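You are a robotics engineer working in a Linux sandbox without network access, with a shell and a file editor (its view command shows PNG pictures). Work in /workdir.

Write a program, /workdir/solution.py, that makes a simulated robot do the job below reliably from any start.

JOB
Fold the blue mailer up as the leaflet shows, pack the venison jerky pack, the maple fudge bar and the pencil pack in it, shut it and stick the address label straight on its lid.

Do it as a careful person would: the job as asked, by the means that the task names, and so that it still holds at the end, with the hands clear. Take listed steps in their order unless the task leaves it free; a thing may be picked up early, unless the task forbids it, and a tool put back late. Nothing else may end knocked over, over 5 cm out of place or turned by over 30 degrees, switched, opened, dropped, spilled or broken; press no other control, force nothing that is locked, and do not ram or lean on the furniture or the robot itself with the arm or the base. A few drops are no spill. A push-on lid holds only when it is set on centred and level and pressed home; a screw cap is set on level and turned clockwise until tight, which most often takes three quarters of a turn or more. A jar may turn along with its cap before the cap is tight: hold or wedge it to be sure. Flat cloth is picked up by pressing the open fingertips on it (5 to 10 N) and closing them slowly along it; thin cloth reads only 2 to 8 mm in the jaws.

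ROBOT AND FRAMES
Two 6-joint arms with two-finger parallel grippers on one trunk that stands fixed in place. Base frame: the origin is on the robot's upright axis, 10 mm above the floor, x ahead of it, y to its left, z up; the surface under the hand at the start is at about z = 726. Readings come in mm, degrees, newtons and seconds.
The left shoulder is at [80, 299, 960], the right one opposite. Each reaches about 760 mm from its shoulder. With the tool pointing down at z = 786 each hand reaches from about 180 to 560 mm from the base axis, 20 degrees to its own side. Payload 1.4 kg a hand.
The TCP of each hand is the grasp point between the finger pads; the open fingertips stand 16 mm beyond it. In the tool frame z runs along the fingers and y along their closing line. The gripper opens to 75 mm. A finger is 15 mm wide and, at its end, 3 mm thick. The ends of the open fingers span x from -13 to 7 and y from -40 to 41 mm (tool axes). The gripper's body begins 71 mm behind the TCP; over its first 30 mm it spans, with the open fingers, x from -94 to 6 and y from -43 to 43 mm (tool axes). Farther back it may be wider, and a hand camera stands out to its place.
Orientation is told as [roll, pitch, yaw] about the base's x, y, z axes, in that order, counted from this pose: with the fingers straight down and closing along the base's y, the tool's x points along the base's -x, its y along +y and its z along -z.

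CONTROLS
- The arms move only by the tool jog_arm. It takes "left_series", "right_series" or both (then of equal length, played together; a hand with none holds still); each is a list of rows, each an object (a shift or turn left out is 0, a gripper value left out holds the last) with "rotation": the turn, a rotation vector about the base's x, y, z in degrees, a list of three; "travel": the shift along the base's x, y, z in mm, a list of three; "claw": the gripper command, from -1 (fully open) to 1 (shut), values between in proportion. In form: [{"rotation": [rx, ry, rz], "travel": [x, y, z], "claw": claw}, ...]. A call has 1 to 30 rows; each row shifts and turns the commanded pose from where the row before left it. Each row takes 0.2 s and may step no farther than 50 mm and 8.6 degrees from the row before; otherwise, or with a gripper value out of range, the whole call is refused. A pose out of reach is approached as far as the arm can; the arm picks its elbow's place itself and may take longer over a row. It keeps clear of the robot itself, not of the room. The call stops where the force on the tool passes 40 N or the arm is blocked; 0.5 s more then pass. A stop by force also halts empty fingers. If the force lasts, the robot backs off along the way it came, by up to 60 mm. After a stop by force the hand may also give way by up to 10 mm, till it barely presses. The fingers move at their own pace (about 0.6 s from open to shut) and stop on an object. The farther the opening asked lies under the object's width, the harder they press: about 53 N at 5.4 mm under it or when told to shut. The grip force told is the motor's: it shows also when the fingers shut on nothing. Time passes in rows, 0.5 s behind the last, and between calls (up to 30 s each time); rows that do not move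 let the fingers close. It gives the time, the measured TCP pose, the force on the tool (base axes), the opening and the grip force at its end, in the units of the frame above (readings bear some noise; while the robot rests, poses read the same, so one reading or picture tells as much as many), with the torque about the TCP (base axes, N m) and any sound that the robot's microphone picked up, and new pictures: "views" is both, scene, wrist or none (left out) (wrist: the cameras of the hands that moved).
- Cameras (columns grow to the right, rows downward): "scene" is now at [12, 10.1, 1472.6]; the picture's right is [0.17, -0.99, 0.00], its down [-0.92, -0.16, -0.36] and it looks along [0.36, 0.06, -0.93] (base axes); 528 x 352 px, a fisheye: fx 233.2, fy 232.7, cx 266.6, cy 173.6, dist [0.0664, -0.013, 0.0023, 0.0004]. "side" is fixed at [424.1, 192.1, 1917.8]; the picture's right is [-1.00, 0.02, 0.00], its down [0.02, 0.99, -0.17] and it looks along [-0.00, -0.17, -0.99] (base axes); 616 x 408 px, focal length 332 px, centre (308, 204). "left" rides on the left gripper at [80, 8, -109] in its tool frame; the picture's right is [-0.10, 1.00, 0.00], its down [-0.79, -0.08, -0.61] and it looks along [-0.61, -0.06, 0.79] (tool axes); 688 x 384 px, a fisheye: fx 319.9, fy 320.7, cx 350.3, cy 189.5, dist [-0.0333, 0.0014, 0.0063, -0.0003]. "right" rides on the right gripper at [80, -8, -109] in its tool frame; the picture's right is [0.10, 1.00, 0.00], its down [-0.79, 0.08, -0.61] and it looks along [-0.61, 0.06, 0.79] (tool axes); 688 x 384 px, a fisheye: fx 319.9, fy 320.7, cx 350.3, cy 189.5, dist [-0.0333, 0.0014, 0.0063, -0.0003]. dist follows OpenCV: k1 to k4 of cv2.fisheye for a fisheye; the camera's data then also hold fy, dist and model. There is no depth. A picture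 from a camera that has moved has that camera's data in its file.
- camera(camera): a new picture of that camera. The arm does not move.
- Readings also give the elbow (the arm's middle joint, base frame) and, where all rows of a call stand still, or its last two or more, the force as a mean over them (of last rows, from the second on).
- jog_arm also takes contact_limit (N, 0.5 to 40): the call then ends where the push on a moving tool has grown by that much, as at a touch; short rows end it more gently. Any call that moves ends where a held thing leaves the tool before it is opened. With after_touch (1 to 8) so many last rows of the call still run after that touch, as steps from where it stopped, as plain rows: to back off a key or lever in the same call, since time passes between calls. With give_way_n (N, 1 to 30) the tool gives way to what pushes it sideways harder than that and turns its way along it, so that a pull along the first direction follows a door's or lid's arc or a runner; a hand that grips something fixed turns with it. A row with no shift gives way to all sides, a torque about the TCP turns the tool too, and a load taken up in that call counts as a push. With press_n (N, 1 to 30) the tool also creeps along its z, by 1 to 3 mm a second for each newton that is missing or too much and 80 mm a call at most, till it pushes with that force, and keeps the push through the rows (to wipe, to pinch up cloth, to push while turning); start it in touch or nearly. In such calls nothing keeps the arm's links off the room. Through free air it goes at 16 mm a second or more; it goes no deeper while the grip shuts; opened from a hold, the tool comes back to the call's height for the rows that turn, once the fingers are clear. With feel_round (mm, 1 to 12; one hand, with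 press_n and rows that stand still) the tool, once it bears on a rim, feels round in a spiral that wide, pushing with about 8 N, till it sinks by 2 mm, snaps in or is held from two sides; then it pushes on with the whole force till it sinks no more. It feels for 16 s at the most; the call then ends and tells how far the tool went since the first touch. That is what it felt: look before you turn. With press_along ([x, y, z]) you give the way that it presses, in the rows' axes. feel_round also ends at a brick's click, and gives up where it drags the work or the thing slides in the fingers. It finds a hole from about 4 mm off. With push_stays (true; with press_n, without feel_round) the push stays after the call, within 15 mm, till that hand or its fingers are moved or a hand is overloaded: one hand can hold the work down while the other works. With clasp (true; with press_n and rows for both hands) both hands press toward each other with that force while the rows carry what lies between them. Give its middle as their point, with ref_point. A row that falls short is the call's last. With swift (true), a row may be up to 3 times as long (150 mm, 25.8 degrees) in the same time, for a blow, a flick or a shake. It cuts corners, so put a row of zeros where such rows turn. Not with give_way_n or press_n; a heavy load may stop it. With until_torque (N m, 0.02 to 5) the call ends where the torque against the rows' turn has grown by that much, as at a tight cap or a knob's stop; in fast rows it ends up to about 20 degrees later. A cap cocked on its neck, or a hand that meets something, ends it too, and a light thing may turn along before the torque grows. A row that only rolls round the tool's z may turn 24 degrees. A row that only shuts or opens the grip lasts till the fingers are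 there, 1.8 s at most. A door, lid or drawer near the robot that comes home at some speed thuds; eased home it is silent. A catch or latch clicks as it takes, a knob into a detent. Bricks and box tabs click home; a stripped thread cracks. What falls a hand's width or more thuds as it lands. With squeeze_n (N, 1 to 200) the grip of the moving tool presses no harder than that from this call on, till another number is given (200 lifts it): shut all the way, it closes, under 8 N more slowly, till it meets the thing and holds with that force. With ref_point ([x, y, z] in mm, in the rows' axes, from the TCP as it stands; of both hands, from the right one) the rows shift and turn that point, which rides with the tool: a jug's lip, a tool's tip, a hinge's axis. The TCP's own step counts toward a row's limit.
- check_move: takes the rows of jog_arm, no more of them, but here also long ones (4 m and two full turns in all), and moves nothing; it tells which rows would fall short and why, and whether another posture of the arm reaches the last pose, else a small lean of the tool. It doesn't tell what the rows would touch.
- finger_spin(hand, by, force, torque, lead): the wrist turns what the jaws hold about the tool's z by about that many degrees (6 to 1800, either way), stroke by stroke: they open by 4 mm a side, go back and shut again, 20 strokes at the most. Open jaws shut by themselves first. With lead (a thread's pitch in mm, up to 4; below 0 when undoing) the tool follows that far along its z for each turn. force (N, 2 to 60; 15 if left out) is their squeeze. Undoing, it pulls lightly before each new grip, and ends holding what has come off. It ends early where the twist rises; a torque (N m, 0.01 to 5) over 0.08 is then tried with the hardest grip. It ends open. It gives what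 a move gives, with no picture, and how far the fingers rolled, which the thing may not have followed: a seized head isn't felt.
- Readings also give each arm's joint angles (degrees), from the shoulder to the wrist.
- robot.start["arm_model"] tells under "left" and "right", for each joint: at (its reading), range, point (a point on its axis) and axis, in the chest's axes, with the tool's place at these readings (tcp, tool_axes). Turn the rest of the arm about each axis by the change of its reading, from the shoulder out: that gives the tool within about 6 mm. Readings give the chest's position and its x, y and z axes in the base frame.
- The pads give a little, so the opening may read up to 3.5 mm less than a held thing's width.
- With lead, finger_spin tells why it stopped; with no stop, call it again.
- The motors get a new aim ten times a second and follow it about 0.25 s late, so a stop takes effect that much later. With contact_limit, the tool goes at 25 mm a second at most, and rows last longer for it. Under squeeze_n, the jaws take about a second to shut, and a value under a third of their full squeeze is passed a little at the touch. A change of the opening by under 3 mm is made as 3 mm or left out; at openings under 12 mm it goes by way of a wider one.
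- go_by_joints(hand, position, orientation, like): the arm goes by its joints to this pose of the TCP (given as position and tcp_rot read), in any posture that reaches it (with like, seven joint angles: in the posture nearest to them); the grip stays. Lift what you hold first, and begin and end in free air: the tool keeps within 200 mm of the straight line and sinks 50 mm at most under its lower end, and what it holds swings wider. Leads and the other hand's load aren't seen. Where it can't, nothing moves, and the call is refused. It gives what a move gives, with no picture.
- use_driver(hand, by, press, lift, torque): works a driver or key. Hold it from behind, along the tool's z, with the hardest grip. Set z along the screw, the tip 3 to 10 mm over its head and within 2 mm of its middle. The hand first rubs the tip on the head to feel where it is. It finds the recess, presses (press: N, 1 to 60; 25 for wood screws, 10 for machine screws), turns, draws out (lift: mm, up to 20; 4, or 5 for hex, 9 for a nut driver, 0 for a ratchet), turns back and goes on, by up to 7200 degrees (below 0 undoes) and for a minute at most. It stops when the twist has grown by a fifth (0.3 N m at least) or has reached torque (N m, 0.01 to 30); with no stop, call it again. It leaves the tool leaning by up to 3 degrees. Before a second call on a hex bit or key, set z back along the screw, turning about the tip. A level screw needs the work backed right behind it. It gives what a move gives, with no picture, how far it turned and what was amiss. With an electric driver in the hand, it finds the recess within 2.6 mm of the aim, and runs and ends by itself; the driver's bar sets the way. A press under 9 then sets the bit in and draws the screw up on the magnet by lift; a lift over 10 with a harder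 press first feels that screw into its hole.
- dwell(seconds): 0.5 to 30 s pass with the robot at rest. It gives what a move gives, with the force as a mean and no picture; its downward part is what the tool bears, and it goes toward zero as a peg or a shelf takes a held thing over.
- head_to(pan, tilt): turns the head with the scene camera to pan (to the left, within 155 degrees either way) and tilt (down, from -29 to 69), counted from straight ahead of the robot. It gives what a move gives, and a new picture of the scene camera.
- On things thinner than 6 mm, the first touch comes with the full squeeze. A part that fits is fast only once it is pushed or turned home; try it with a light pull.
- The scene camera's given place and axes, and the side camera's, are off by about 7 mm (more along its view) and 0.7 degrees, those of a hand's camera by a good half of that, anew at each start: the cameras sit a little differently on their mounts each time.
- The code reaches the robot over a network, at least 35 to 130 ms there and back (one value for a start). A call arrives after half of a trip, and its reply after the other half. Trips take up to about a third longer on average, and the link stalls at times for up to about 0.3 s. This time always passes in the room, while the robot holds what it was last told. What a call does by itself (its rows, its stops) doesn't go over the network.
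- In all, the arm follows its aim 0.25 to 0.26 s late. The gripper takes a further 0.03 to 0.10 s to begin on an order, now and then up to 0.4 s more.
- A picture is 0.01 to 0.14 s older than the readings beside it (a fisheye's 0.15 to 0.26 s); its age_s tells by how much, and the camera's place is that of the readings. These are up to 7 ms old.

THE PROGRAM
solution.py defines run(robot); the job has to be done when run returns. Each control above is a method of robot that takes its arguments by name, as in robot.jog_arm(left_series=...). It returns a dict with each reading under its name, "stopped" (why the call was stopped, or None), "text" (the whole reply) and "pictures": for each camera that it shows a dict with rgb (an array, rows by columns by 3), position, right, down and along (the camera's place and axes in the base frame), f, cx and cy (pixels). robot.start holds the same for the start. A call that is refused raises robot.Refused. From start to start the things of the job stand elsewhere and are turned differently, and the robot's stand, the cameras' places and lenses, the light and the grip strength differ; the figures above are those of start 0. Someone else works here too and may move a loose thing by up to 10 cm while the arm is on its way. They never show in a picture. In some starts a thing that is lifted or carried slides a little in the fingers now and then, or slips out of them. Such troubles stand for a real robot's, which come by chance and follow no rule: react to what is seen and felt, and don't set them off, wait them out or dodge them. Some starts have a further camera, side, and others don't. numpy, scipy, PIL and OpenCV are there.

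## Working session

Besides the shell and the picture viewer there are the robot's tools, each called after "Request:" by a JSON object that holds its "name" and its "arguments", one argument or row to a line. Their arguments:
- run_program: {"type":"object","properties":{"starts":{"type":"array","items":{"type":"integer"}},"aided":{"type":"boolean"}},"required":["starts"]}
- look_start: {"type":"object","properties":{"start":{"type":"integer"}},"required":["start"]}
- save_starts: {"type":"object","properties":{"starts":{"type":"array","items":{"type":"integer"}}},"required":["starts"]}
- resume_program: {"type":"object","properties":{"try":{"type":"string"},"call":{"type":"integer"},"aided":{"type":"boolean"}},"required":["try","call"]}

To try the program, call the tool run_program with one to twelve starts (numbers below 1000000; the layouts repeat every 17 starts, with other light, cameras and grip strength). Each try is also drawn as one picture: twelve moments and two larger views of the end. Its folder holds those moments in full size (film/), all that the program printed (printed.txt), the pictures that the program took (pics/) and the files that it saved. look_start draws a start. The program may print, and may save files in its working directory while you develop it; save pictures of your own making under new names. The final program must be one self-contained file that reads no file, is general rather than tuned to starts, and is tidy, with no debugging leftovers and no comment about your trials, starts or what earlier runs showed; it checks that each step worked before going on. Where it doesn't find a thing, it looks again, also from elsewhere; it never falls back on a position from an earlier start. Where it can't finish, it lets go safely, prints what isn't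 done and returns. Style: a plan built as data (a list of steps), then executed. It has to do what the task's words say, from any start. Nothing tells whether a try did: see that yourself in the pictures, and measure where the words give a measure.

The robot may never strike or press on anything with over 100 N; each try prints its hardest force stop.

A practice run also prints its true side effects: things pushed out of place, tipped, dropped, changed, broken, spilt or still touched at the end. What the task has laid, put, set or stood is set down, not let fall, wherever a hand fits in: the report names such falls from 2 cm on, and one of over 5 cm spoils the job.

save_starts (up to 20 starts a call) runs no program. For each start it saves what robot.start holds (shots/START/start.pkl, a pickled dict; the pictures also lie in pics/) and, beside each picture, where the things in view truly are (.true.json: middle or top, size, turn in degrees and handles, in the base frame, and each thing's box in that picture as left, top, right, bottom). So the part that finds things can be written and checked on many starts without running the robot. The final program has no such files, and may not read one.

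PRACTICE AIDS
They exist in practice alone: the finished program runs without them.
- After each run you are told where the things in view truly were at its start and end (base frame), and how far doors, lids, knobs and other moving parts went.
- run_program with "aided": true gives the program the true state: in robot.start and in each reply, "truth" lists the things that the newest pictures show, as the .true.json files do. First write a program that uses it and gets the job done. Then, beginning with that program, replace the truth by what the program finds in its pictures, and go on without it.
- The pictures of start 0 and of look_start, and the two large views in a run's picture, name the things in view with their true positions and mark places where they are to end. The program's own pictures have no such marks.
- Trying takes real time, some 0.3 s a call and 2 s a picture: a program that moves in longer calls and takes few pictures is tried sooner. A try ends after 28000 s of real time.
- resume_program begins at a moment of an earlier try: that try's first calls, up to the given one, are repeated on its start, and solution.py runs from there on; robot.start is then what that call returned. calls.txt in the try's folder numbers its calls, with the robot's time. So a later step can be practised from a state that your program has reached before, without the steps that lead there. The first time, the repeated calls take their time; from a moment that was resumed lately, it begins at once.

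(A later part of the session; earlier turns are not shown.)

```bash
cd /workdir && wc -l src/*.py && cat src/d_things.py
```

```text
   318 src/a_geom.py
   352 src/b_see.py
   293 src/c_move.py
   156 src/d_things.py
   521 src/e_job.py
   561 src/f_plan.py
   114 src/z_dev.py
  2315 total


# ---------------------------------------------------------------- the other things

Thing = namedtuple("Thing", "name size hues saturation", defaults=(None, None))
PACKS = [Thing("venison jerky pack", (118, 46, 16), (4, 29), 0.33),
         Thing("maple fudge bar", (100, 42, 16), (36, 66), 0.45),
         Thing("pencil pack", (95, 46, 16), (90, 170), 0.2)]
LABEL = Thing("address label", (62, 85))
TRAY_FLOOR, TRAY_HEIGHT = 4, 20
TRAY_BAY = [-82, -52], [82, 52]  # corners of the tray's part round a pack, in the pack's frame
LABEL_LEVEL, FEEDER_HEIGHT, LEAFLET_HEIGHT = 74, 82, 260
FEEDER = [-58, -48], [75, 110]  # corners of the feeder in the frame of its label


def hsv(rgb):
    return cv2.split(cv2.cvtColor(rgb / 255, cv2.COLOR_RGB2HSV))


def patches(mask):
    """The mask's connected parts, the largest first."""
    count, numbers = cv2.connectedComponents(np.uint8(mask))
    return sorted((numbers == number for number in range(1, count)), key=np.sum, reverse=True)


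def filled(mask):
    return cv2.fillConvexPoly(np.uint8(mask), cv2.convexHull(cv2.findNonZero(np.uint8(mask))), 1) > 0


def region(frame, low, high):
    """The part of the map that a rectangle in this frame covers."""
    local = frame.to_local(MAP)[..., :2]
    return ((local > low) & (local < high)).all(-1)


def table_layout(view, belief, packs=()):
    """The outline of the table's top, and all that is on it but the mailer.
    The white tray can be lost in glare, so it is told by the frames of the packs on it."""
    rgb, shown = view.from_above(view.rgb, belief.table)
    card = grown(view.from_above(np.uint8(view.outline_mask(*belief.poses())), belief.table)[0], 3)
    shown &= ~card
    hue, saturation, value = hsv(rgb)
    beside = grown(card, 10) & shown
    value, saturation = value / np.median(value[beside]), saturation / np.median(saturation[beside])
    wood = shown & (abs(hue - np.median(hue[beside])) < 20) & (abs(saturation - 1.1) < 0.55) & (value > 0.72)
    white = shown & (saturation < 1) & (value > 0.9)
    top = filled(patches(grown(grown(wood | white | card, -6), 6))[0] & ~card)
    things = grown(grown(shown & ~wood & top, -1), 1)
    grey = (value < 0.8) & (np.ptp(rgb, axis=-1) < 0.3 * rgb.max(-1) + 5)
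    feeder = filled(patches(grown(grown(things & grey & (MAP[..., 0] < 650), -2), 2))[0])
    label = find_label(view, belief.table + LABEL_LEVEL, grown(feeder, 15))
    if label:
        feeder |= region(label, *FEEDER)
    tray = filled(sum(region(pack, *TRAY_BAY) for pack in packs)) if packs else np.zeros_like(feeder)
    things &= ~grown(feeder, 4) & ~grown(tray, 4)
    printed = grown(things & (rgb.min(-1) < 0.8 * np.median(rgb.min(-1)[beside])) & grown(top, -5), -1)
    heights = np.maximum(FEEDER_HEIGHT * feeder, TRAY_HEIGHT * tray)
    for patch in patches(things & grown(printed, 24)):  # white that is far from any print is glare
        if (patch & printed).sum() > 120 and patch[-10:].any():  # what stands up hides the table behind it
            heights = np.maximum(heights, LEAFLET_HEIGHT * filled(patch))
    return cv2.convexHull(np.float32(MAP[top][:, :2])), Clutter(heights, belief.table)


def within(outline, point):
    """How far a point lies inside an outline."""
    return cv2.pointPolygonTest(outline, (float(point[0]), float(point[1])), True)


def pack_colour(view, pack, share=1.0):
    """Where the picture has the pack's hue and at least this share of its least saturation."""
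    hue, saturation, value = hsv(view.rgb)
    mask = (hue > pack.hues[0]) & (hue < pack.hues[1]) & (saturation > share * pack.saturation) & (value > 0.12)
    return np.uint8(grown(grown(grown(mask & view.clear, 2), -3), 1))


def pack_outlines(view, pack):
    """Outlines of distinct, mostly unhidden patches of the pack's colour, each with its saturation."""
    in_the_open = grown(np.pad(view.clear, 1), -2)[1:-1, 1:-1]
    for share in (1.2, 1, 0.8, 0.62):  # bright light pales the colours
        for contour in cv2.findContours(pack_colour(view, pack, share), cv2.RETR_EXTERNAL, cv2.CHAIN_APPROX_NONE)[0]:
            pixels = contour[:, 0]
            inside = cv2.fillPoly(np.zeros(in_the_open.shape, np.uint8), [pixels], 1) > 0
            saturation = np.percentile(hsv(view.rgb[None, inside])[1], 70)
            if saturation > 1.25 * share * pack.saturation and in_the_open[pixels[:, 1], pixels[:, 0]].mean() > 0.6:
                yield pixels, saturation


def find_pack(view, pack, foot, table):
    """The frame of a pack that lies on this level, or None.  If a hand's
    camera shows that it stands on its long edge, the frame is raised to its middle."""
    length, width, height = pack.size
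    ways = np.array([rot_z(angle)[:2, 0] for angle in range(0, 360, 10)]).T
    found = []
    for pixels, saturation in pack_outlines(view, pack):
        outline = np.float32(view.on_level(pixels, foot + height / 2)[:, :2])
        (x, y), (a, b), yaw = cv2.minAreaRect(outline)
        if not (0.7 < max(a, b) / length < 1.4 and 0.4 < cv2.contourArea(outline) / (length * width) < 2.2):
            continue
        scale = np.sqrt(cv2.contourArea(pixels) / cv2.contourArea(outline))
        extents = (pixels @ ways).max(0) + 0.5
        steep = unit(view.eye - [x, y, foot])[2] > 0.6

        def misses(pose, corners):
            return ((view.project(Frame([*pose[:2], foot], pose[2]).to_base(corners)) @ ways).max(0) - extents) / scale

        for across, tall, rise in ((width, height, 0), (height, width, width / 2)):
            corners = lattice([-length / 2, -across / 2, 0], [length / 2, across / 2, tall], 25)
            fit = least_squares(misses, [x, y, yaw + 90 * (b > a)], loss="soft_l1", f_scale=2, args=[corners])
            miss = np.mean(abs(fit.fun))
            if steep and miss < 3 + 1.5 / scale and within(table, fit.x) > 15 and not (rise and view.side == HEAD):
                found.append((miss + rise / 8 - 15 * saturation, rise, *fit.x))
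    if not found:
        return None
    _, rise, x, y, yaw = min(found)
    return Frame([x, y, foot + rise], yaw)


def label_guesses(image, shown, where, yaws, count=4):
    """Poses (x, y, yaw) at which a view from above has a light patch of the label's size in a darker border."""
    (width, length), reach, scores = LABEL.size, 20, []
    darkest, brightest = image * shown, np.maximum(image, np.float32(~shown))
    around = MAP[:2 * reach + 1, :2 * reach + 1] - MAP[reach, reach]
    for yaw in yaws:
        u, v, _ = np.moveaxis(around @ rot_z(yaw), -1, 0)
        beyond = np.maximum(abs(u) - width / 2, abs(v) - length / 2)
        border = (beyond > 1) & (beyond < 16) & (v > -8)
        inside = cv2.filter2D(darkest, -1, (beyond < 0) / np.sum(beyond < 0))
        outside = [cv2.filter2D(brightest, -1, border * part / np.sum(border * part)) for part in (u < -30, u > 30, v > 40)]
        scores.append(inside - np.max(outside, axis=0))
    best, turn = np.max(scores, axis=0), np.argmax(scores, axis=0)
    for _ in range(count):
        cell = cv2.minMaxLoc(best, np.uint8(shown & where))[3][::-1]
        yield np.array([*MAP[cell][:2], yaws[turn[cell]]])
        where = where & (norm(MAP - MAP[cell]) > 30)


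def find_label(view, level, where, yaws=range(-170, -9, 8)):
    """The frame of the label, whose far part lies on something dark at this level, or None."""
    width, length = LABEL.size
    light = view.rgb[..., 0] / np.percentile(view.rgb[..., 0][view.clear], 95)
    rim = np.array([(s * width / 2, v, 0, s, 0, 0) for s in SIDES for v in np.arange(-6, 40, 3)]
                   + [(u, length / 2, 0, 0, 1, 0) for u in np.arange(-27, 28, 3)])

    def steps(pose, blur):
        frame = Frame([*pose[:2], level], pose[2])
        offsets = np.linspace(-blur, blur, 8)
        pixels = view.project(frame.to_base(rim[:, None, :3] + offsets[:, None] * rim[:, None, 3:]))
        return view.sample(light, pixels) @ -np.sign(offsets) / 4

    found = []
    for pose in label_guesses(*view.from_above(np.float32(light), level), where, yaws):
        for blur in (8, 3):
            pose = climb(lambda trial: steps(trial, blur).mean(), pose, [3, 3, 4], 0.1)
        found.append((np.percentile(steps(pose, 7), 25), *pose))
    contrast, x, y, yaw = max(found)
    return Frame([x, y, level], yaw) if contrast > 0.13 else None
```

```bash
cd /workdir && cat src/e_job.py
```

```text
# ---------------------------------------------------------------- carrying out a plan

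# A step makes its acts from what is known by then.  It is done when the creases named in
# `folds` are seen within their ranges and its `test`, if any, holds.  The steps after a
# `vital` one cannot do without it.  Earlier steps that it `rests_on` are done again if they come undone.
# It `sweeps` card through the given balls, for which there has to be room.
Step = namedtuple("Step", "name acts folds test vital rests_on sweeps", defaults=({}, None, True, (), NO_BALLS))
Act = namedtuple("Act", "verb arguments options")
Hold = namedtuple("Hold", "thing aim frame")
ATTEMPTS = 9
UNREADABLE = ValueError, IndexError, cv2.error  # raised by a picture that lacks what is looked for
SLIP, TRAIL = 0.15, 13
ROOM = Frame([0, 0, 0], -90)


def act(verb, *arguments, **options):
    return Act(verb, arguments, options)


def verbs(names):
    """For each of these methods of Job, a function that writes a call to it down as an act."""
    return [partial(act, name) for name in names.split()]


def aims_of(acts, frame=None):
    """The aims of those acts that work in the given frame, or else on the mailer."""
    for verb, arguments, options in acts:
        if verb == "until":
            yield from aims_of(arguments[1], frame)
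        elif verb in ("move", "travel") and options.get("frame") is frame:
            for step in arguments:
                yield from [step] if isinstance(step, Aim) else step


class Needs:
    """The reach and the room that acts need round the mailer, and round the other things that they work on."""

    def __init__(self, acts, swept=NO_BALLS):
        self.swept = swept
        self.choices = [[*map(Needs, ways)] for verb, ways, _ in acts if verb == "either"]
        self.elsewhere = [arm_balls(forward(aim.side, joints_for(aim, frame)[0]), hand_balls(round(aim.jaws)))
                          for frame in {options["frame"] for _, _, options in acts if "frame" in options}
                          for aim in aims_of(acts, frame) if aim.rot is not None]
        self.hands = []
        for side in SIDES:
            aims = itertools.accumulate(
                [Aim(side, jaws=0, point=TIP), *[aim for aim in aims_of(acts) if aim.side == side]],
                lambda before, aim: Aim(*[old if new is None else new for old, new in zip(before, aim)]))
            poses = [(np.vstack([hand_balls(round(aim.jaws)), WRIST_LINK]), aim.at - aim.rot @ aim.point, aim.rot)
                     for aim in aims if aim.at is not None and aim.rot is not None]
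            if poses:
                balls = np.vstack([placed(*pose) for pose in poses])
                kept = np.unique(balls // 10, axis=0, return_index=True)[1]
                self.hands.append((side, *map(np.array, zip(*poses)), balls[kept], kept // len(poses[0][0])))

    def spare(self, frame, rig):
        """How many mm are left at the tightest place."""
        spares = [rig.room_for(placed(self.swept, frame.origin, frame.axes)) if len(self.swept) else 100]
        spares += [max(way.spare(frame, rig) for way in ways) for ways in self.choices]
        if self.elsewhere:
            spares.append(rig.card_gap(np.vstack(self.elsewhere), frame) - 15)
        for side, shapes, tcps, rots, balls, owners in self.hands:
            balls = placed(balls, frame.origin, frame.axes)
            joints, margins = inverse(side, frame.to_base(tcps), frame.axes @ rots)
            spares += [margins.min(), (rig.clutter.distance(balls[:, :3]) - balls[:, 3]).min()]
            for tight in {joint_margin(joints).argmin(), owners[body_gaps(balls).argmin()]}:
                spares += rig.belief.leeway(side, joints[tight], shapes[tight])
        return min(spares)


class Course(namedtuple("Course", "start end bow")):
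    """The mailer's way from one frame to another, with how far it bows aside in its middle."""

    def at(self, share):
        start, end, bow = self
        origin = start.origin + share * (end.origin - start.origin) + 4 * share * max(0, 1 - share) * bow
        return Frame(origin, start.yaw + share * wrap(end.yaw - start.yaw))

    def up_to(self, share):
        return Course(self.start, self.at(share), share ** 2 * self.bow)

    def carry(self, aim, share, **more):
        """Where a hand that holds the mailer at the aim is at this share of the way, in the start's frame."""
        start, frame = self.start, self.at(share)
        return aim._replace(at=start.to_local(frame.to_base(aim.at)), rot=rot_z(frame.yaw - start.yaw) @ aim.rot, **more)

    def lifting(self, aim):
        """The aims for jaws that close on the mailer at the given one, take it along just off the table, and open again."""
        return [aim, *[self.carry(raised(aim, 4), share, jaws=0, pace=10) for share in np.linspace(0, 1, 5)],
                self.carry(aim, 1, jaws=0, rows=3), self.carry(aim, 1, rows=3)]

    def dragging(self, aim):
        """The aims for a fingertip that drags the mailer along from the given one.
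        It slips more when it pushes than when it pulls, and the soft arm trails behind."""
        aims = [self.carry(aim, share, pace=7) for share in np.linspace(0, 1 + SLIP, 5)]
        places = np.array([some.at for some in aims])
        places[1:, 1] += 2 * SLIP * np.maximum(np.diff(places[:, 1]), 0).cumsum()
        lead = TRAIL * (places[-1] - places[0]) / max(8, norm(places[-1] - places[0]))
        led = [some._replace(at=place + lead) for some, place in zip(aims, places)]
        return [aim, *led, led[-1], aims[-1]._replace(at=places[-1], rows=2)]


def apart(a, b):
    """By about how many mm a thing of the mailer's size differs between two frames."""
    return norm(a.origin - b.origin) + 2 * abs(wrap(a.yaw - b.yaw))


class Job(Rig):
    def __init__(self, robot):
        super().__init__(robot)
        self.table = None
        self.places = {}
        self.facts = set()
        self.set_down = set()  # the things that were let go of in their places
        self.attempts = 0  # at the present step, before the present one
        self.taken = None  # the hold on a thing that is being carried
        self.earlier = self.views = None  # the belief and the pictures of the last look at the mailer

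    # ---- looking

    def overview(self):
        self.travel(*[Aim(side, [side * 530, 240, 940], hold_rot(-side * 50), 0, TIP) for side in SIDES], frame=ROOM)
        return self.picture(HEAD)

    def find_blank(self):
        for pan in (0, 25, -25):
            self.call("head_to", pan=pan, tilt=66)
            view = self.overview()
            self.casts[HEAD] *= view.colour_cast()
            if self.belief.search(view, np.arange(-180, 180, 12)) > 0.3 and self.belief.update([view], 24) > 0.6:
                self.table, self.clutter = table_layout(view, self.belief)
                return
        raise Trouble("no flat blue mailer is to be seen")

    def viewpoints(self, side, frame, count=12):
        """Varied poses in which the hand's camera sees the blank, in an order that makes a short way."""
        clearance, (eye, axes) = self.clearance_test(side, 0), self.belief.mounts[side]
        found = []
        for u, v, z, turn, front, out in self.random.uniform([-40, -120, 75, -60, -20, -15],
                                                             [240, 130, 200, 100, 45, 40], (3000, 6)):
            aim = Aim(side, [side * u, v, z], hold_rot(side * turn, front, side * out), 0, TIP)
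            rot = frame.axes @ aim.rot
            tcp = frame.to_base(aim.at) - rot @ TIP
            joints, margin = inverse(side, tcp, rot)
            facing = rot @ axes[:, 2] @ unit(self.belief.frame.to_base([0, 60, 0]) - tcp - rot @ eye)
            if len(found) < count and margin > 24 and facing > 0.85 and clearance(joints) > 45:
                found.append((aim, joints))
        tour = [found.pop(np.argmax([aim.at[2] for aim, _ in found]))]
        while found:
            tour.append(found.pop(np.argmin([abs(joints - tour[-1][1]).max() for _, joints in found])))
        return [aim for aim, _ in tour]

    def calibrate(self):
        """Learn the errors of the arms from how their cameras see the flat blank."""
        belief = self.belief = Belief(self.belief.mounts)
        self.find_blank()
        for side in SIDES:
            frame, fits = self.stage(), []
            for aim in self.viewpoints(side, frame):
                self.travel(aim, frame=frame, room=35)
                view = self.picture(side)
                self.casts[side] *= view.colour_cast() ** (1 / (1 + len(fits)))
                fits.append(belief.try_update([view], 50 if sum(fits) < 3 else 20, 0.7))
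            if np.mean(fits) < 0.7:
                raise Trouble("the pictures of the blank do not agree with each other")
            view = self.overview()
            if belief.agreement([view]) < 0.88:
                raise Trouble("the blank has been moved")
        belief.fix_errors()
        self.table, self.clutter = table_layout(view, belief)
        self.note_places(view)
        for pack in PACKS:
            self.look_around(pack)
        self.table, self.clutter = table_layout(view, belief, [self.places[pack] for pack in PACKS])
        self.earlier = belief.mean.copy()
        self.facts.add("calibrated")

    def spot(self, thing, view):
        if thing is LABEL:
            return find_label(view, self.belief.table + LABEL_LEVEL, grown(self.clutter.heights == FEEDER_HEIGHT, 25))
        return find_pack(view, thing, self.belief.table + TRAY_FLOOR, self.table)

    def note_places(self, view):
        self.places.update({thing: frame for thing in [*PACKS, LABEL] if (frame := self.spot(thing, view))})

    def look_for(self, thing):
        """Find the things anew with the head's camera, and make sure of this one."""
        self.places.clear()
        self.note_places(self.overview())
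        self.look_around(thing)

    def look_around(self, thing):
        """Look with the hands' cameras from all over the table till the thing's place is known."""
        for side in SIDES[::-1] if thing is LABEL else SIDES:
            for u, v, turn in ((430, 330, 0), (330, 240, 0), (480, 230, 0), (380, 440, 0), (230, 350, 0), (170, 290, 90)):
                if thing not in self.places:
                    self.travel(Aim(side, [side * u, v, 940], hold_rot(side * turn, (v - 330) / 12), OPEN, TIP), frame=ROOM)
                    self.note_places(self.picture(side))
        if thing not in self.places:
            raise Trouble(f"the {thing.name} is nowhere to be seen")

    def sight(self, side, thing):
        """Check and sharpen a thing's place with the camera of the hand that is about to take it."""
        frame, seen = self.places[thing], self.spot(thing, self.picture(side))
        if seen:
            seen = self.places[thing] = Frame(seen.origin, frame.yaw + wrap(seen.yaw - frame.yaw, 180))
        else:
            self.look_for(thing)
        if not seen or apart(frame, seen) > 45 or abs(frame.origin[2] - seen.origin[2]) > 10:
            raise Trouble(f"the {thing.name} is not where it was")
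        vars(frame).update(vars(seen))  # the acts that follow refer to this very frame

    def stage(self):
        """A frame near the mailer round which both hands can move freely."""
        return Frame(np.clip(self.belief.frame.origin, [350, -100, 0], [430, 100, np.inf]), -90)

    def peek(self, *sides):
        """Check and sharpen the mailer's place with the cameras of the hands that are about to touch it."""
        self.belief.loosen(4, 4)
        if not self.belief.try_update([self.picture(side) for side in sides], 20, 0.55):
            raise Trouble("the mailer is not where it was")

    def inspect(self, parts=()):
        """Look at the mailer with all three cameras.  The creases of `parts` may be anywhere."""
        self.travel(*[Aim(side, [side * 165, -30, 190], hold_rot(side * 75, 0, side * 20), 0, TIP) for side in SIDES],
                    frame=self.stage())
        belief, views = self.belief, [self.picture(side) for side in NAME]
        self.move([Aim(side, [side * 320, -30, 190], pace=40) for side in SIDES], frame=self.stage())
        expected, tried = belief.mean.copy(), []
        for guess, widely in ((expected, False), (expected, True), (self.earlier, True)):
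            belief.mean = guess.copy()
            if widely:
                belief.search(views[1], np.arange(-60, 61, 10))
                belief.update(views, 30)
                for part in [*parts] * min(2, len(parts)):
                    belief.scan(views, part, np.arange(-48, 141, 4))
            belief.loosen(8, 8)
            fit, agreement = belief.update(views, 24), belief.agreement(views)
            quality = min(fit + 0.1, agreement)
            tried.append((agreement + fit / 2 - 0.02 * widely, quality, belief.mean, belief.cov))
            if quality > 0.92:
                break
        _, quality, belief.mean, belief.cov = max(tried, key=lambda entry: entry[0])
        if quality < 0.7:
            raise Trouble("the mailer does not look as it should")
        self.earlier, self.views = belief.mean.copy(), views

    # ---- keeping the mailer where the hands can work on it

    def easiest(self, aims, frame, lift=0):
        """The first of the aims with enough reach and room, or else the best, and the mm that it has to spare."""
        clearance = self.clearance_test(aims[0].side, aims[0].jaws)

        def spare(aim, place):
            joints, margin = joints_for(aim._replace(at=place), frame)
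            return min(12, margin, *self.belief.leeway(aim.side, joints, hand_balls(round(aim.jaws))), clearance(joints) + 35)

        spares = [min(spare(aim, place) for place in (aim.at, aim.at + lift * UP, backed(aim, 120).at)) for aim in aims]
        return aims[np.argmax(spares)], max(spares)

    def better_place(self, needs, enough):
        """The course to a better place for the mailer, if the first of the coming needs is not met where it lies."""
        start = self.belief.frame
        card = np.pad(start.to_local(card_points(*self.belief.poses())), [(0, 0), (0, 1)])

        def lying(frame):
            balls = placed(card, frame.origin, frame.axes)
            return min(self.room_for(balls), within(self.table, frame.origin) - 50)

        def freest(goal):
            """A course round the other things, and the mm that it has to spare."""
            tried = []
            for way in ((0, 0, 0), (-1, 0, 0), (0, -1, 0), (0, 1, 0), (1, 0, 0), (-1, -1, 0), (-1, 1, 0)):
                course = Course(start, goal, np.multiply(way, min(40, apart(start, goal) / 5)))
                spare = min(lying(course.at(share)) + 10 * (1 - share) for share in np.arange(0.1, 1, 0.15))
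                tried.append((course, min(26, spare) - norm(course.bow) / 10))
                if spare > 23:
                    break
            return max(tried, key=lambda entry: entry[1])

        def frame_at(pose):
            return Frame([*pose[:2], start.origin[2]], pose[2])

        def merit(pose, ahead=len(needs)):
            """With nothing ahead, only a rough and quick one."""
            frame = frame_at(pose)
            spare = [freest(frame)[1] if ahead else 0, lying(frame), *[some.spare(frame, self) for some in needs[:ahead or 1]]]
            weights = np.r_[1, 1, 1, 0.12 * 0.8 ** np.arange(len(spare) - 3)]
            askew = max(0, abs(frame.yaw + 90) - 45)
            return weights @ sum(np.clip(spare, -40 - 60 * (weights == 1), limit) for limit in (0, 8, 16, 26)) \
                - 0.05 * apart(start, frame) - 10 * askew

        if min(needs[0].spare(start, self), lying(start) + 5) > enough:
            return None
        here = np.array([*start.origin[:2], start.yaw])
        guesses = sorted(self.random.uniform([280, -220, -135], [480, 120, -45], (900, 3)), key=partial(merit, ahead=0))
        guesses = [here, *sorted(guesses[-40:], key=merit)[-3:]]
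        best = max((climb(merit, guess, [20, 20, 8], 2) for guess in guesses), key=merit)
        return freest(frame_at(best))[0] if merit(best) > merit(here) + 8 else None

    def room_for(self, balls):
        """How far balls on the card stay from the other things and from the robot's body."""
        near = balls[balls[:, 0] < 200]
        return min((self.clutter.distance(balls[:, :3]) - balls[:, 3]).min(initial=100), body_gaps(near).min(initial=100))

    def card_gap(self, balls, frame):
        """How far balls would stay from the mailer if it were at this frame."""
        card = cKDTree(self.belief.frame.to_local(card_points(*self.belief.poses())))
        return (card.query(frame.to_local(balls[:, :3]), distance_upper_bound=120)[0] - balls[:, 3]).min(initial=100)

    def make_room(self, steps):
        """Shift the mailer till the first of the steps fits, with an eye on the others."""
        needs = [Needs(step.acts(self), step.sweeps) for step in steps]
        for enough in (4, 2, 0, -2, -6):
            course = self.better_place(needs, enough)
            if not course:
                return
            self.shift(course)
            self.inspect()

    def haul(self, aims, acts):
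        """Take the mailer, which is held at the aims, to where the acts fit, and carry them out."""
        course = self.better_place([Needs(acts)], 8)
        if course:
            self.belief.expect_at(course.end)
            self.move(*[[course.carry(aim, share, pace=6) for aim in aims] for share in np.linspace(0, 1, 7)[1:]],
                      frame=course.start)
        self.carry_out(acts)

    def handles(self, sides, spots, jaws, course):
        """For each hand the aims by which it can best take the mailer along
        from one of the spots, and the mm that the hands have to spare."""
        start = course.start
        card = start.to_local(card_points(*self.belief.poses()))
        standing = cKDTree(np.vstack([card[card[:, 2] > spots[0][2] + 20], [0, 0, -500]]))

        def rated(aim):
            way = course.lifting(aim) if jaws else course.dragging(aim)
            needs = Needs([act("move", raised(aim, 45), *way, raised(way[-1], 45))])
            hand = placed(hand_balls(jaws), aim.at - aim.rot @ TIP, aim.rot)
            beside = (standing.query(hand[:, :3] + [[0 * UP], [45 * UP]])[0] - hand[:, 3]).min()
            arms = [arm_balls(forward(aim.side, joints_for(some, start)[0]), hand_balls(jaws)) for some in way[1:6:2]]
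            return way, min(25, beside + 10, needs.spare(start, self)), arms

        def merit(choice):
            _, spares, arms = zip(*choice)
            spares = [*spares, *[min(25, *map(gap, *pair)) for pair in itertools.combinations(arms, 2)]]
            return min(spares) + 0.1 * sum(spares)

        options = [[rated(Aim(side, np.multiply(spot, [side, 1, 1]), hold_rot(side * turn, front, side * out), jaws, TIP))
                    for spot in spots for front in (0, 15, 30, -15)
                    for turn, out in ([(0, 0)] if jaws else itertools.product((0, 40, 80), (5, 20)))] for side in sides]
        ways, spares, _ = zip(*max(itertools.product(*options), key=merit))
        return ways, min(spares)

    def shift(self, course):
        """Take the mailer along the course by its side walls, or else slide it with fingertips pressed on it."""
        belief, move = self.belief, partial(self.move, frame=course.start)
        shut = belief.angle("lid") > 30
        walls = [side for side in SIDES if belief.angle(("outer", side)) > 80 and not shut]
        flat = [(150, 0, 8), (115, 25, 8), (215, 0, 8), (60, 0, 8), *([(70, 165, 8)] if belief.angle("back") < 10 else [])]
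        for course in [course.up_to(share) for share in (1, 0.6, 0.35)]:
            ways, spare = (self.handles(walls, [(95, -5, 52), (95, -35, 52)], 34, course) if walls else
                           self.handles(SIDES, [(72, 25, 82)] if shut else flat, 0, course))
            if spare > 0 and (walls or apart(course.start, course.end) < 150):  # a long slide strays too far
                break
        first, *onward, last = zip(*ways)
        self.travel(*[raised(aim, 45) for aim in first])
        self.peek(*[aim.side for aim in first])
        move([aim._replace(pace=12) for aim in first])
        if walls:
            self.grip(walls, 200, (5, 13), "a side wall")
        belief.expect_at(course.end)
        if walls:
            move(*onward, last, [raised(aim, 45, pace=30) for aim in last])
            return
        move([aim._replace(rows=6) for aim in first], *onward, last, press_n=3, press_along=[0, 0, -1])
        move([raised(aim, 45, pace=30) for aim in last])
        for side in SIDES:
            self.settle(side)

    # ---- the other acts

    def expect(self, angles):
        for part, angle in angles.items():
            self.belief.expect(part, angle, 8)

    def note(self, fact):
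        self.facts.add(fact)

    def listen(self):
        self.clicks = 0

    def either(self, *ways):
        """Carry out the first list of acts that has ample room, or else the one that has most."""
        self.carry_out(max(ways, key=lambda acts: min(20, Needs(acts).spare(self.belief.frame, self))))

    def until(self, test, *ways):
        """Try one list of acts after the other till the test holds."""
        for acts in ways:
            if not test(self):
                self.carry_out(acts)

    def bear_down(self, side, force):
        """Press down with this force; how far the joints must be wound up for it is felt on the way."""
        self.move(Aim(side, push=down(force - 8)))
        self.move(Aim(side, push=down(force - 8 + np.clip(force - norm(self.arms[side].force), 0, 12)), rows=2))

    def has_arrived(self, side, way, slack):
        """Whether the hand has got as far along this way as it was to go."""
        return self.arms[side].lag @ self.belief.frame.axes @ way < slack

    def arrived(self, side, way, slack):
        if not self.has_arrived(side, way, slack):
            raise Trouble(f"something is in the {NAME[side]} hand's way")

    def holds(self, side, widths, what):
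        if not widths[0] <= self.arms[side].opening <= widths[1]:
            self.taken = None
            raise Trouble(f"the {NAME[side]} hand does not hold {what}")

    def grip(self, sides, squeeze, widths, what, jaws=0):
        """Close the jaws, wait till they stand still, and check the width of what they hold."""
        for _ in range(8):
            before = [self.arms[side].opening for side in sides]
            self.move([Aim(side, jaws=jaws, rows=2) for side in sides], squeeze_n=squeeze)
            if np.allclose(before, [self.arms[side].opening for side in sides], atol=0.35):
                break
        for side in sides:
            self.holds(side, widths, what)

    def take(self, thing, aim, frame, squeeze, widths):
        self.grip([aim.side], squeeze, widths, f"the {thing.name}")
        self.taken = Hold(thing, aim, frame)

    def release(self, aim):
        self.move(aim, squeeze_n=200)
        self.set_down.add(self.taken.thing)
        self.taken = None

    def put_back(self):
        _, aim, frame = self.taken
        self.travel(backed(aim, 120, jaws=None), frame=frame)
        self.move(backed(aim, 2, jaws=None, pace=10), backed(aim, 2, jaws=60, rows=4), backed(aim, 120, jaws=60), frame=frame)

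    def draw_clear(self, side, laden):
        """If the hand is close to something, move it a little along the freest way."""
        arm, posture = self.arms[side], self.posture(side)
        clearance = self.clearance_test(side, arm.opening)
        tips = [posture.tcp + posture.rot @ [0, y * arm.opening / 2, 12] for y in SIDES]

        def freedom(shift):
            way = [inverse(side, posture.tcp + share * shift, posture.rot) for share in (0.3, 0.6, 1)]
            crossed = sum(card_depth(tip, shift[None], *self.belief.poses())[0] < 1.2 for tip in tips)
            spare = sum(min(clearance(joints), 15) + 5 * min(margin, 0) for joints, margin in way)
            return spare - 60 * crossed - norm(shift[:2]) / 3

        if clearance(inverse(side, *posture[:2])[0]) < 12:
            ways = [UP, -posture.rot[:, 2], (0, -side, 0), (0, -2 * side, -0.8), (-1, 0, 0), (-1, 0, -0.8), (-1, -side, 0)]
            shift = max((35 * np.add(way, UP) for way in (ways[:1] if laden else ways)), key=freedom)
            self.move(Aim(side, self.place_of(side, ROOM) + shift @ ROOM.axes, pace=10), frame=ROOM)

    def withdraw(self):
        """Let go of the mailer and draw the hands away from it.  A hand that has a firm hold goes last."""
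        for side, arm in sorted(self.arms.items(), key=lambda item: item[1].opening - item[1].wanted.jaws):
            laden = self.taken and self.taken.aim.side == side
            if not laden:
                with suppress(Trouble):
                    self.move(Aim(side, point=TIP, push=NO_PUSH),
                              Aim(side, jaws=min(OPEN, arm.opening + 14) * (arm.opening > 1), rows=2), squeeze_n=200)
            for _ in range(3):
                with suppress(Trouble):
                    self.draw_clear(side, laden)

    # ---- steps

    def carry_out(self, acts):
        for verb, arguments, options in acts:
            getattr(self, verb)(*arguments, **options)

    def is_done(self, step):
        folded = all(low <= self.belief.angle(part) <= high for part, (low, high) in step.folds.items())
        return folded and (step.test is None or step.test(self))

    def attempt(self, step, later):
        if "calibrated" in self.facts and not self.taken:
            self.make_room([step, *later])
        acts, self.views = step.acts(self), None
        self.carry_out(acts)

    def achieve(self, step, later):
        """Attempt a step till a look at the mailer shows that it is done."""
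        self.attempts, known = -1, len(self.facts)
        for _ in range(3 * ATTEMPTS):
            try:
                if "calibrated" in self.facts and not self.views:
                    self.inspect({part: None for some in [step, *step.rests_on] for part in some.folds})
                if self.is_done(step):
                    return True
                self.attempts += 1
                if self.attempts >= (ATTEMPTS if step.vital else 1) + 2 * (len(self.facts) - known):
                    break
                self.attempt(next((earlier for earlier in step.rests_on if not self.is_done(earlier)), step), later)
            except (Trouble, *UNREADABLE) as trouble:
                print(f"{step.name}: {trouble}")
                self.views = None
                self.withdraw()
        if self.taken:
            with suppress(Trouble):
                self.put_back()
        return False

    def perform(self, plan):
        """Carry the steps out in their order; returns those that are not done."""
        undone = []
        for number, step in enumerate(plan):
            if any(earlier.vital for earlier in undone) or not self.achieve(step, plan[number + 1:number + 9]):
                undone.append(step)
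        return undone
```

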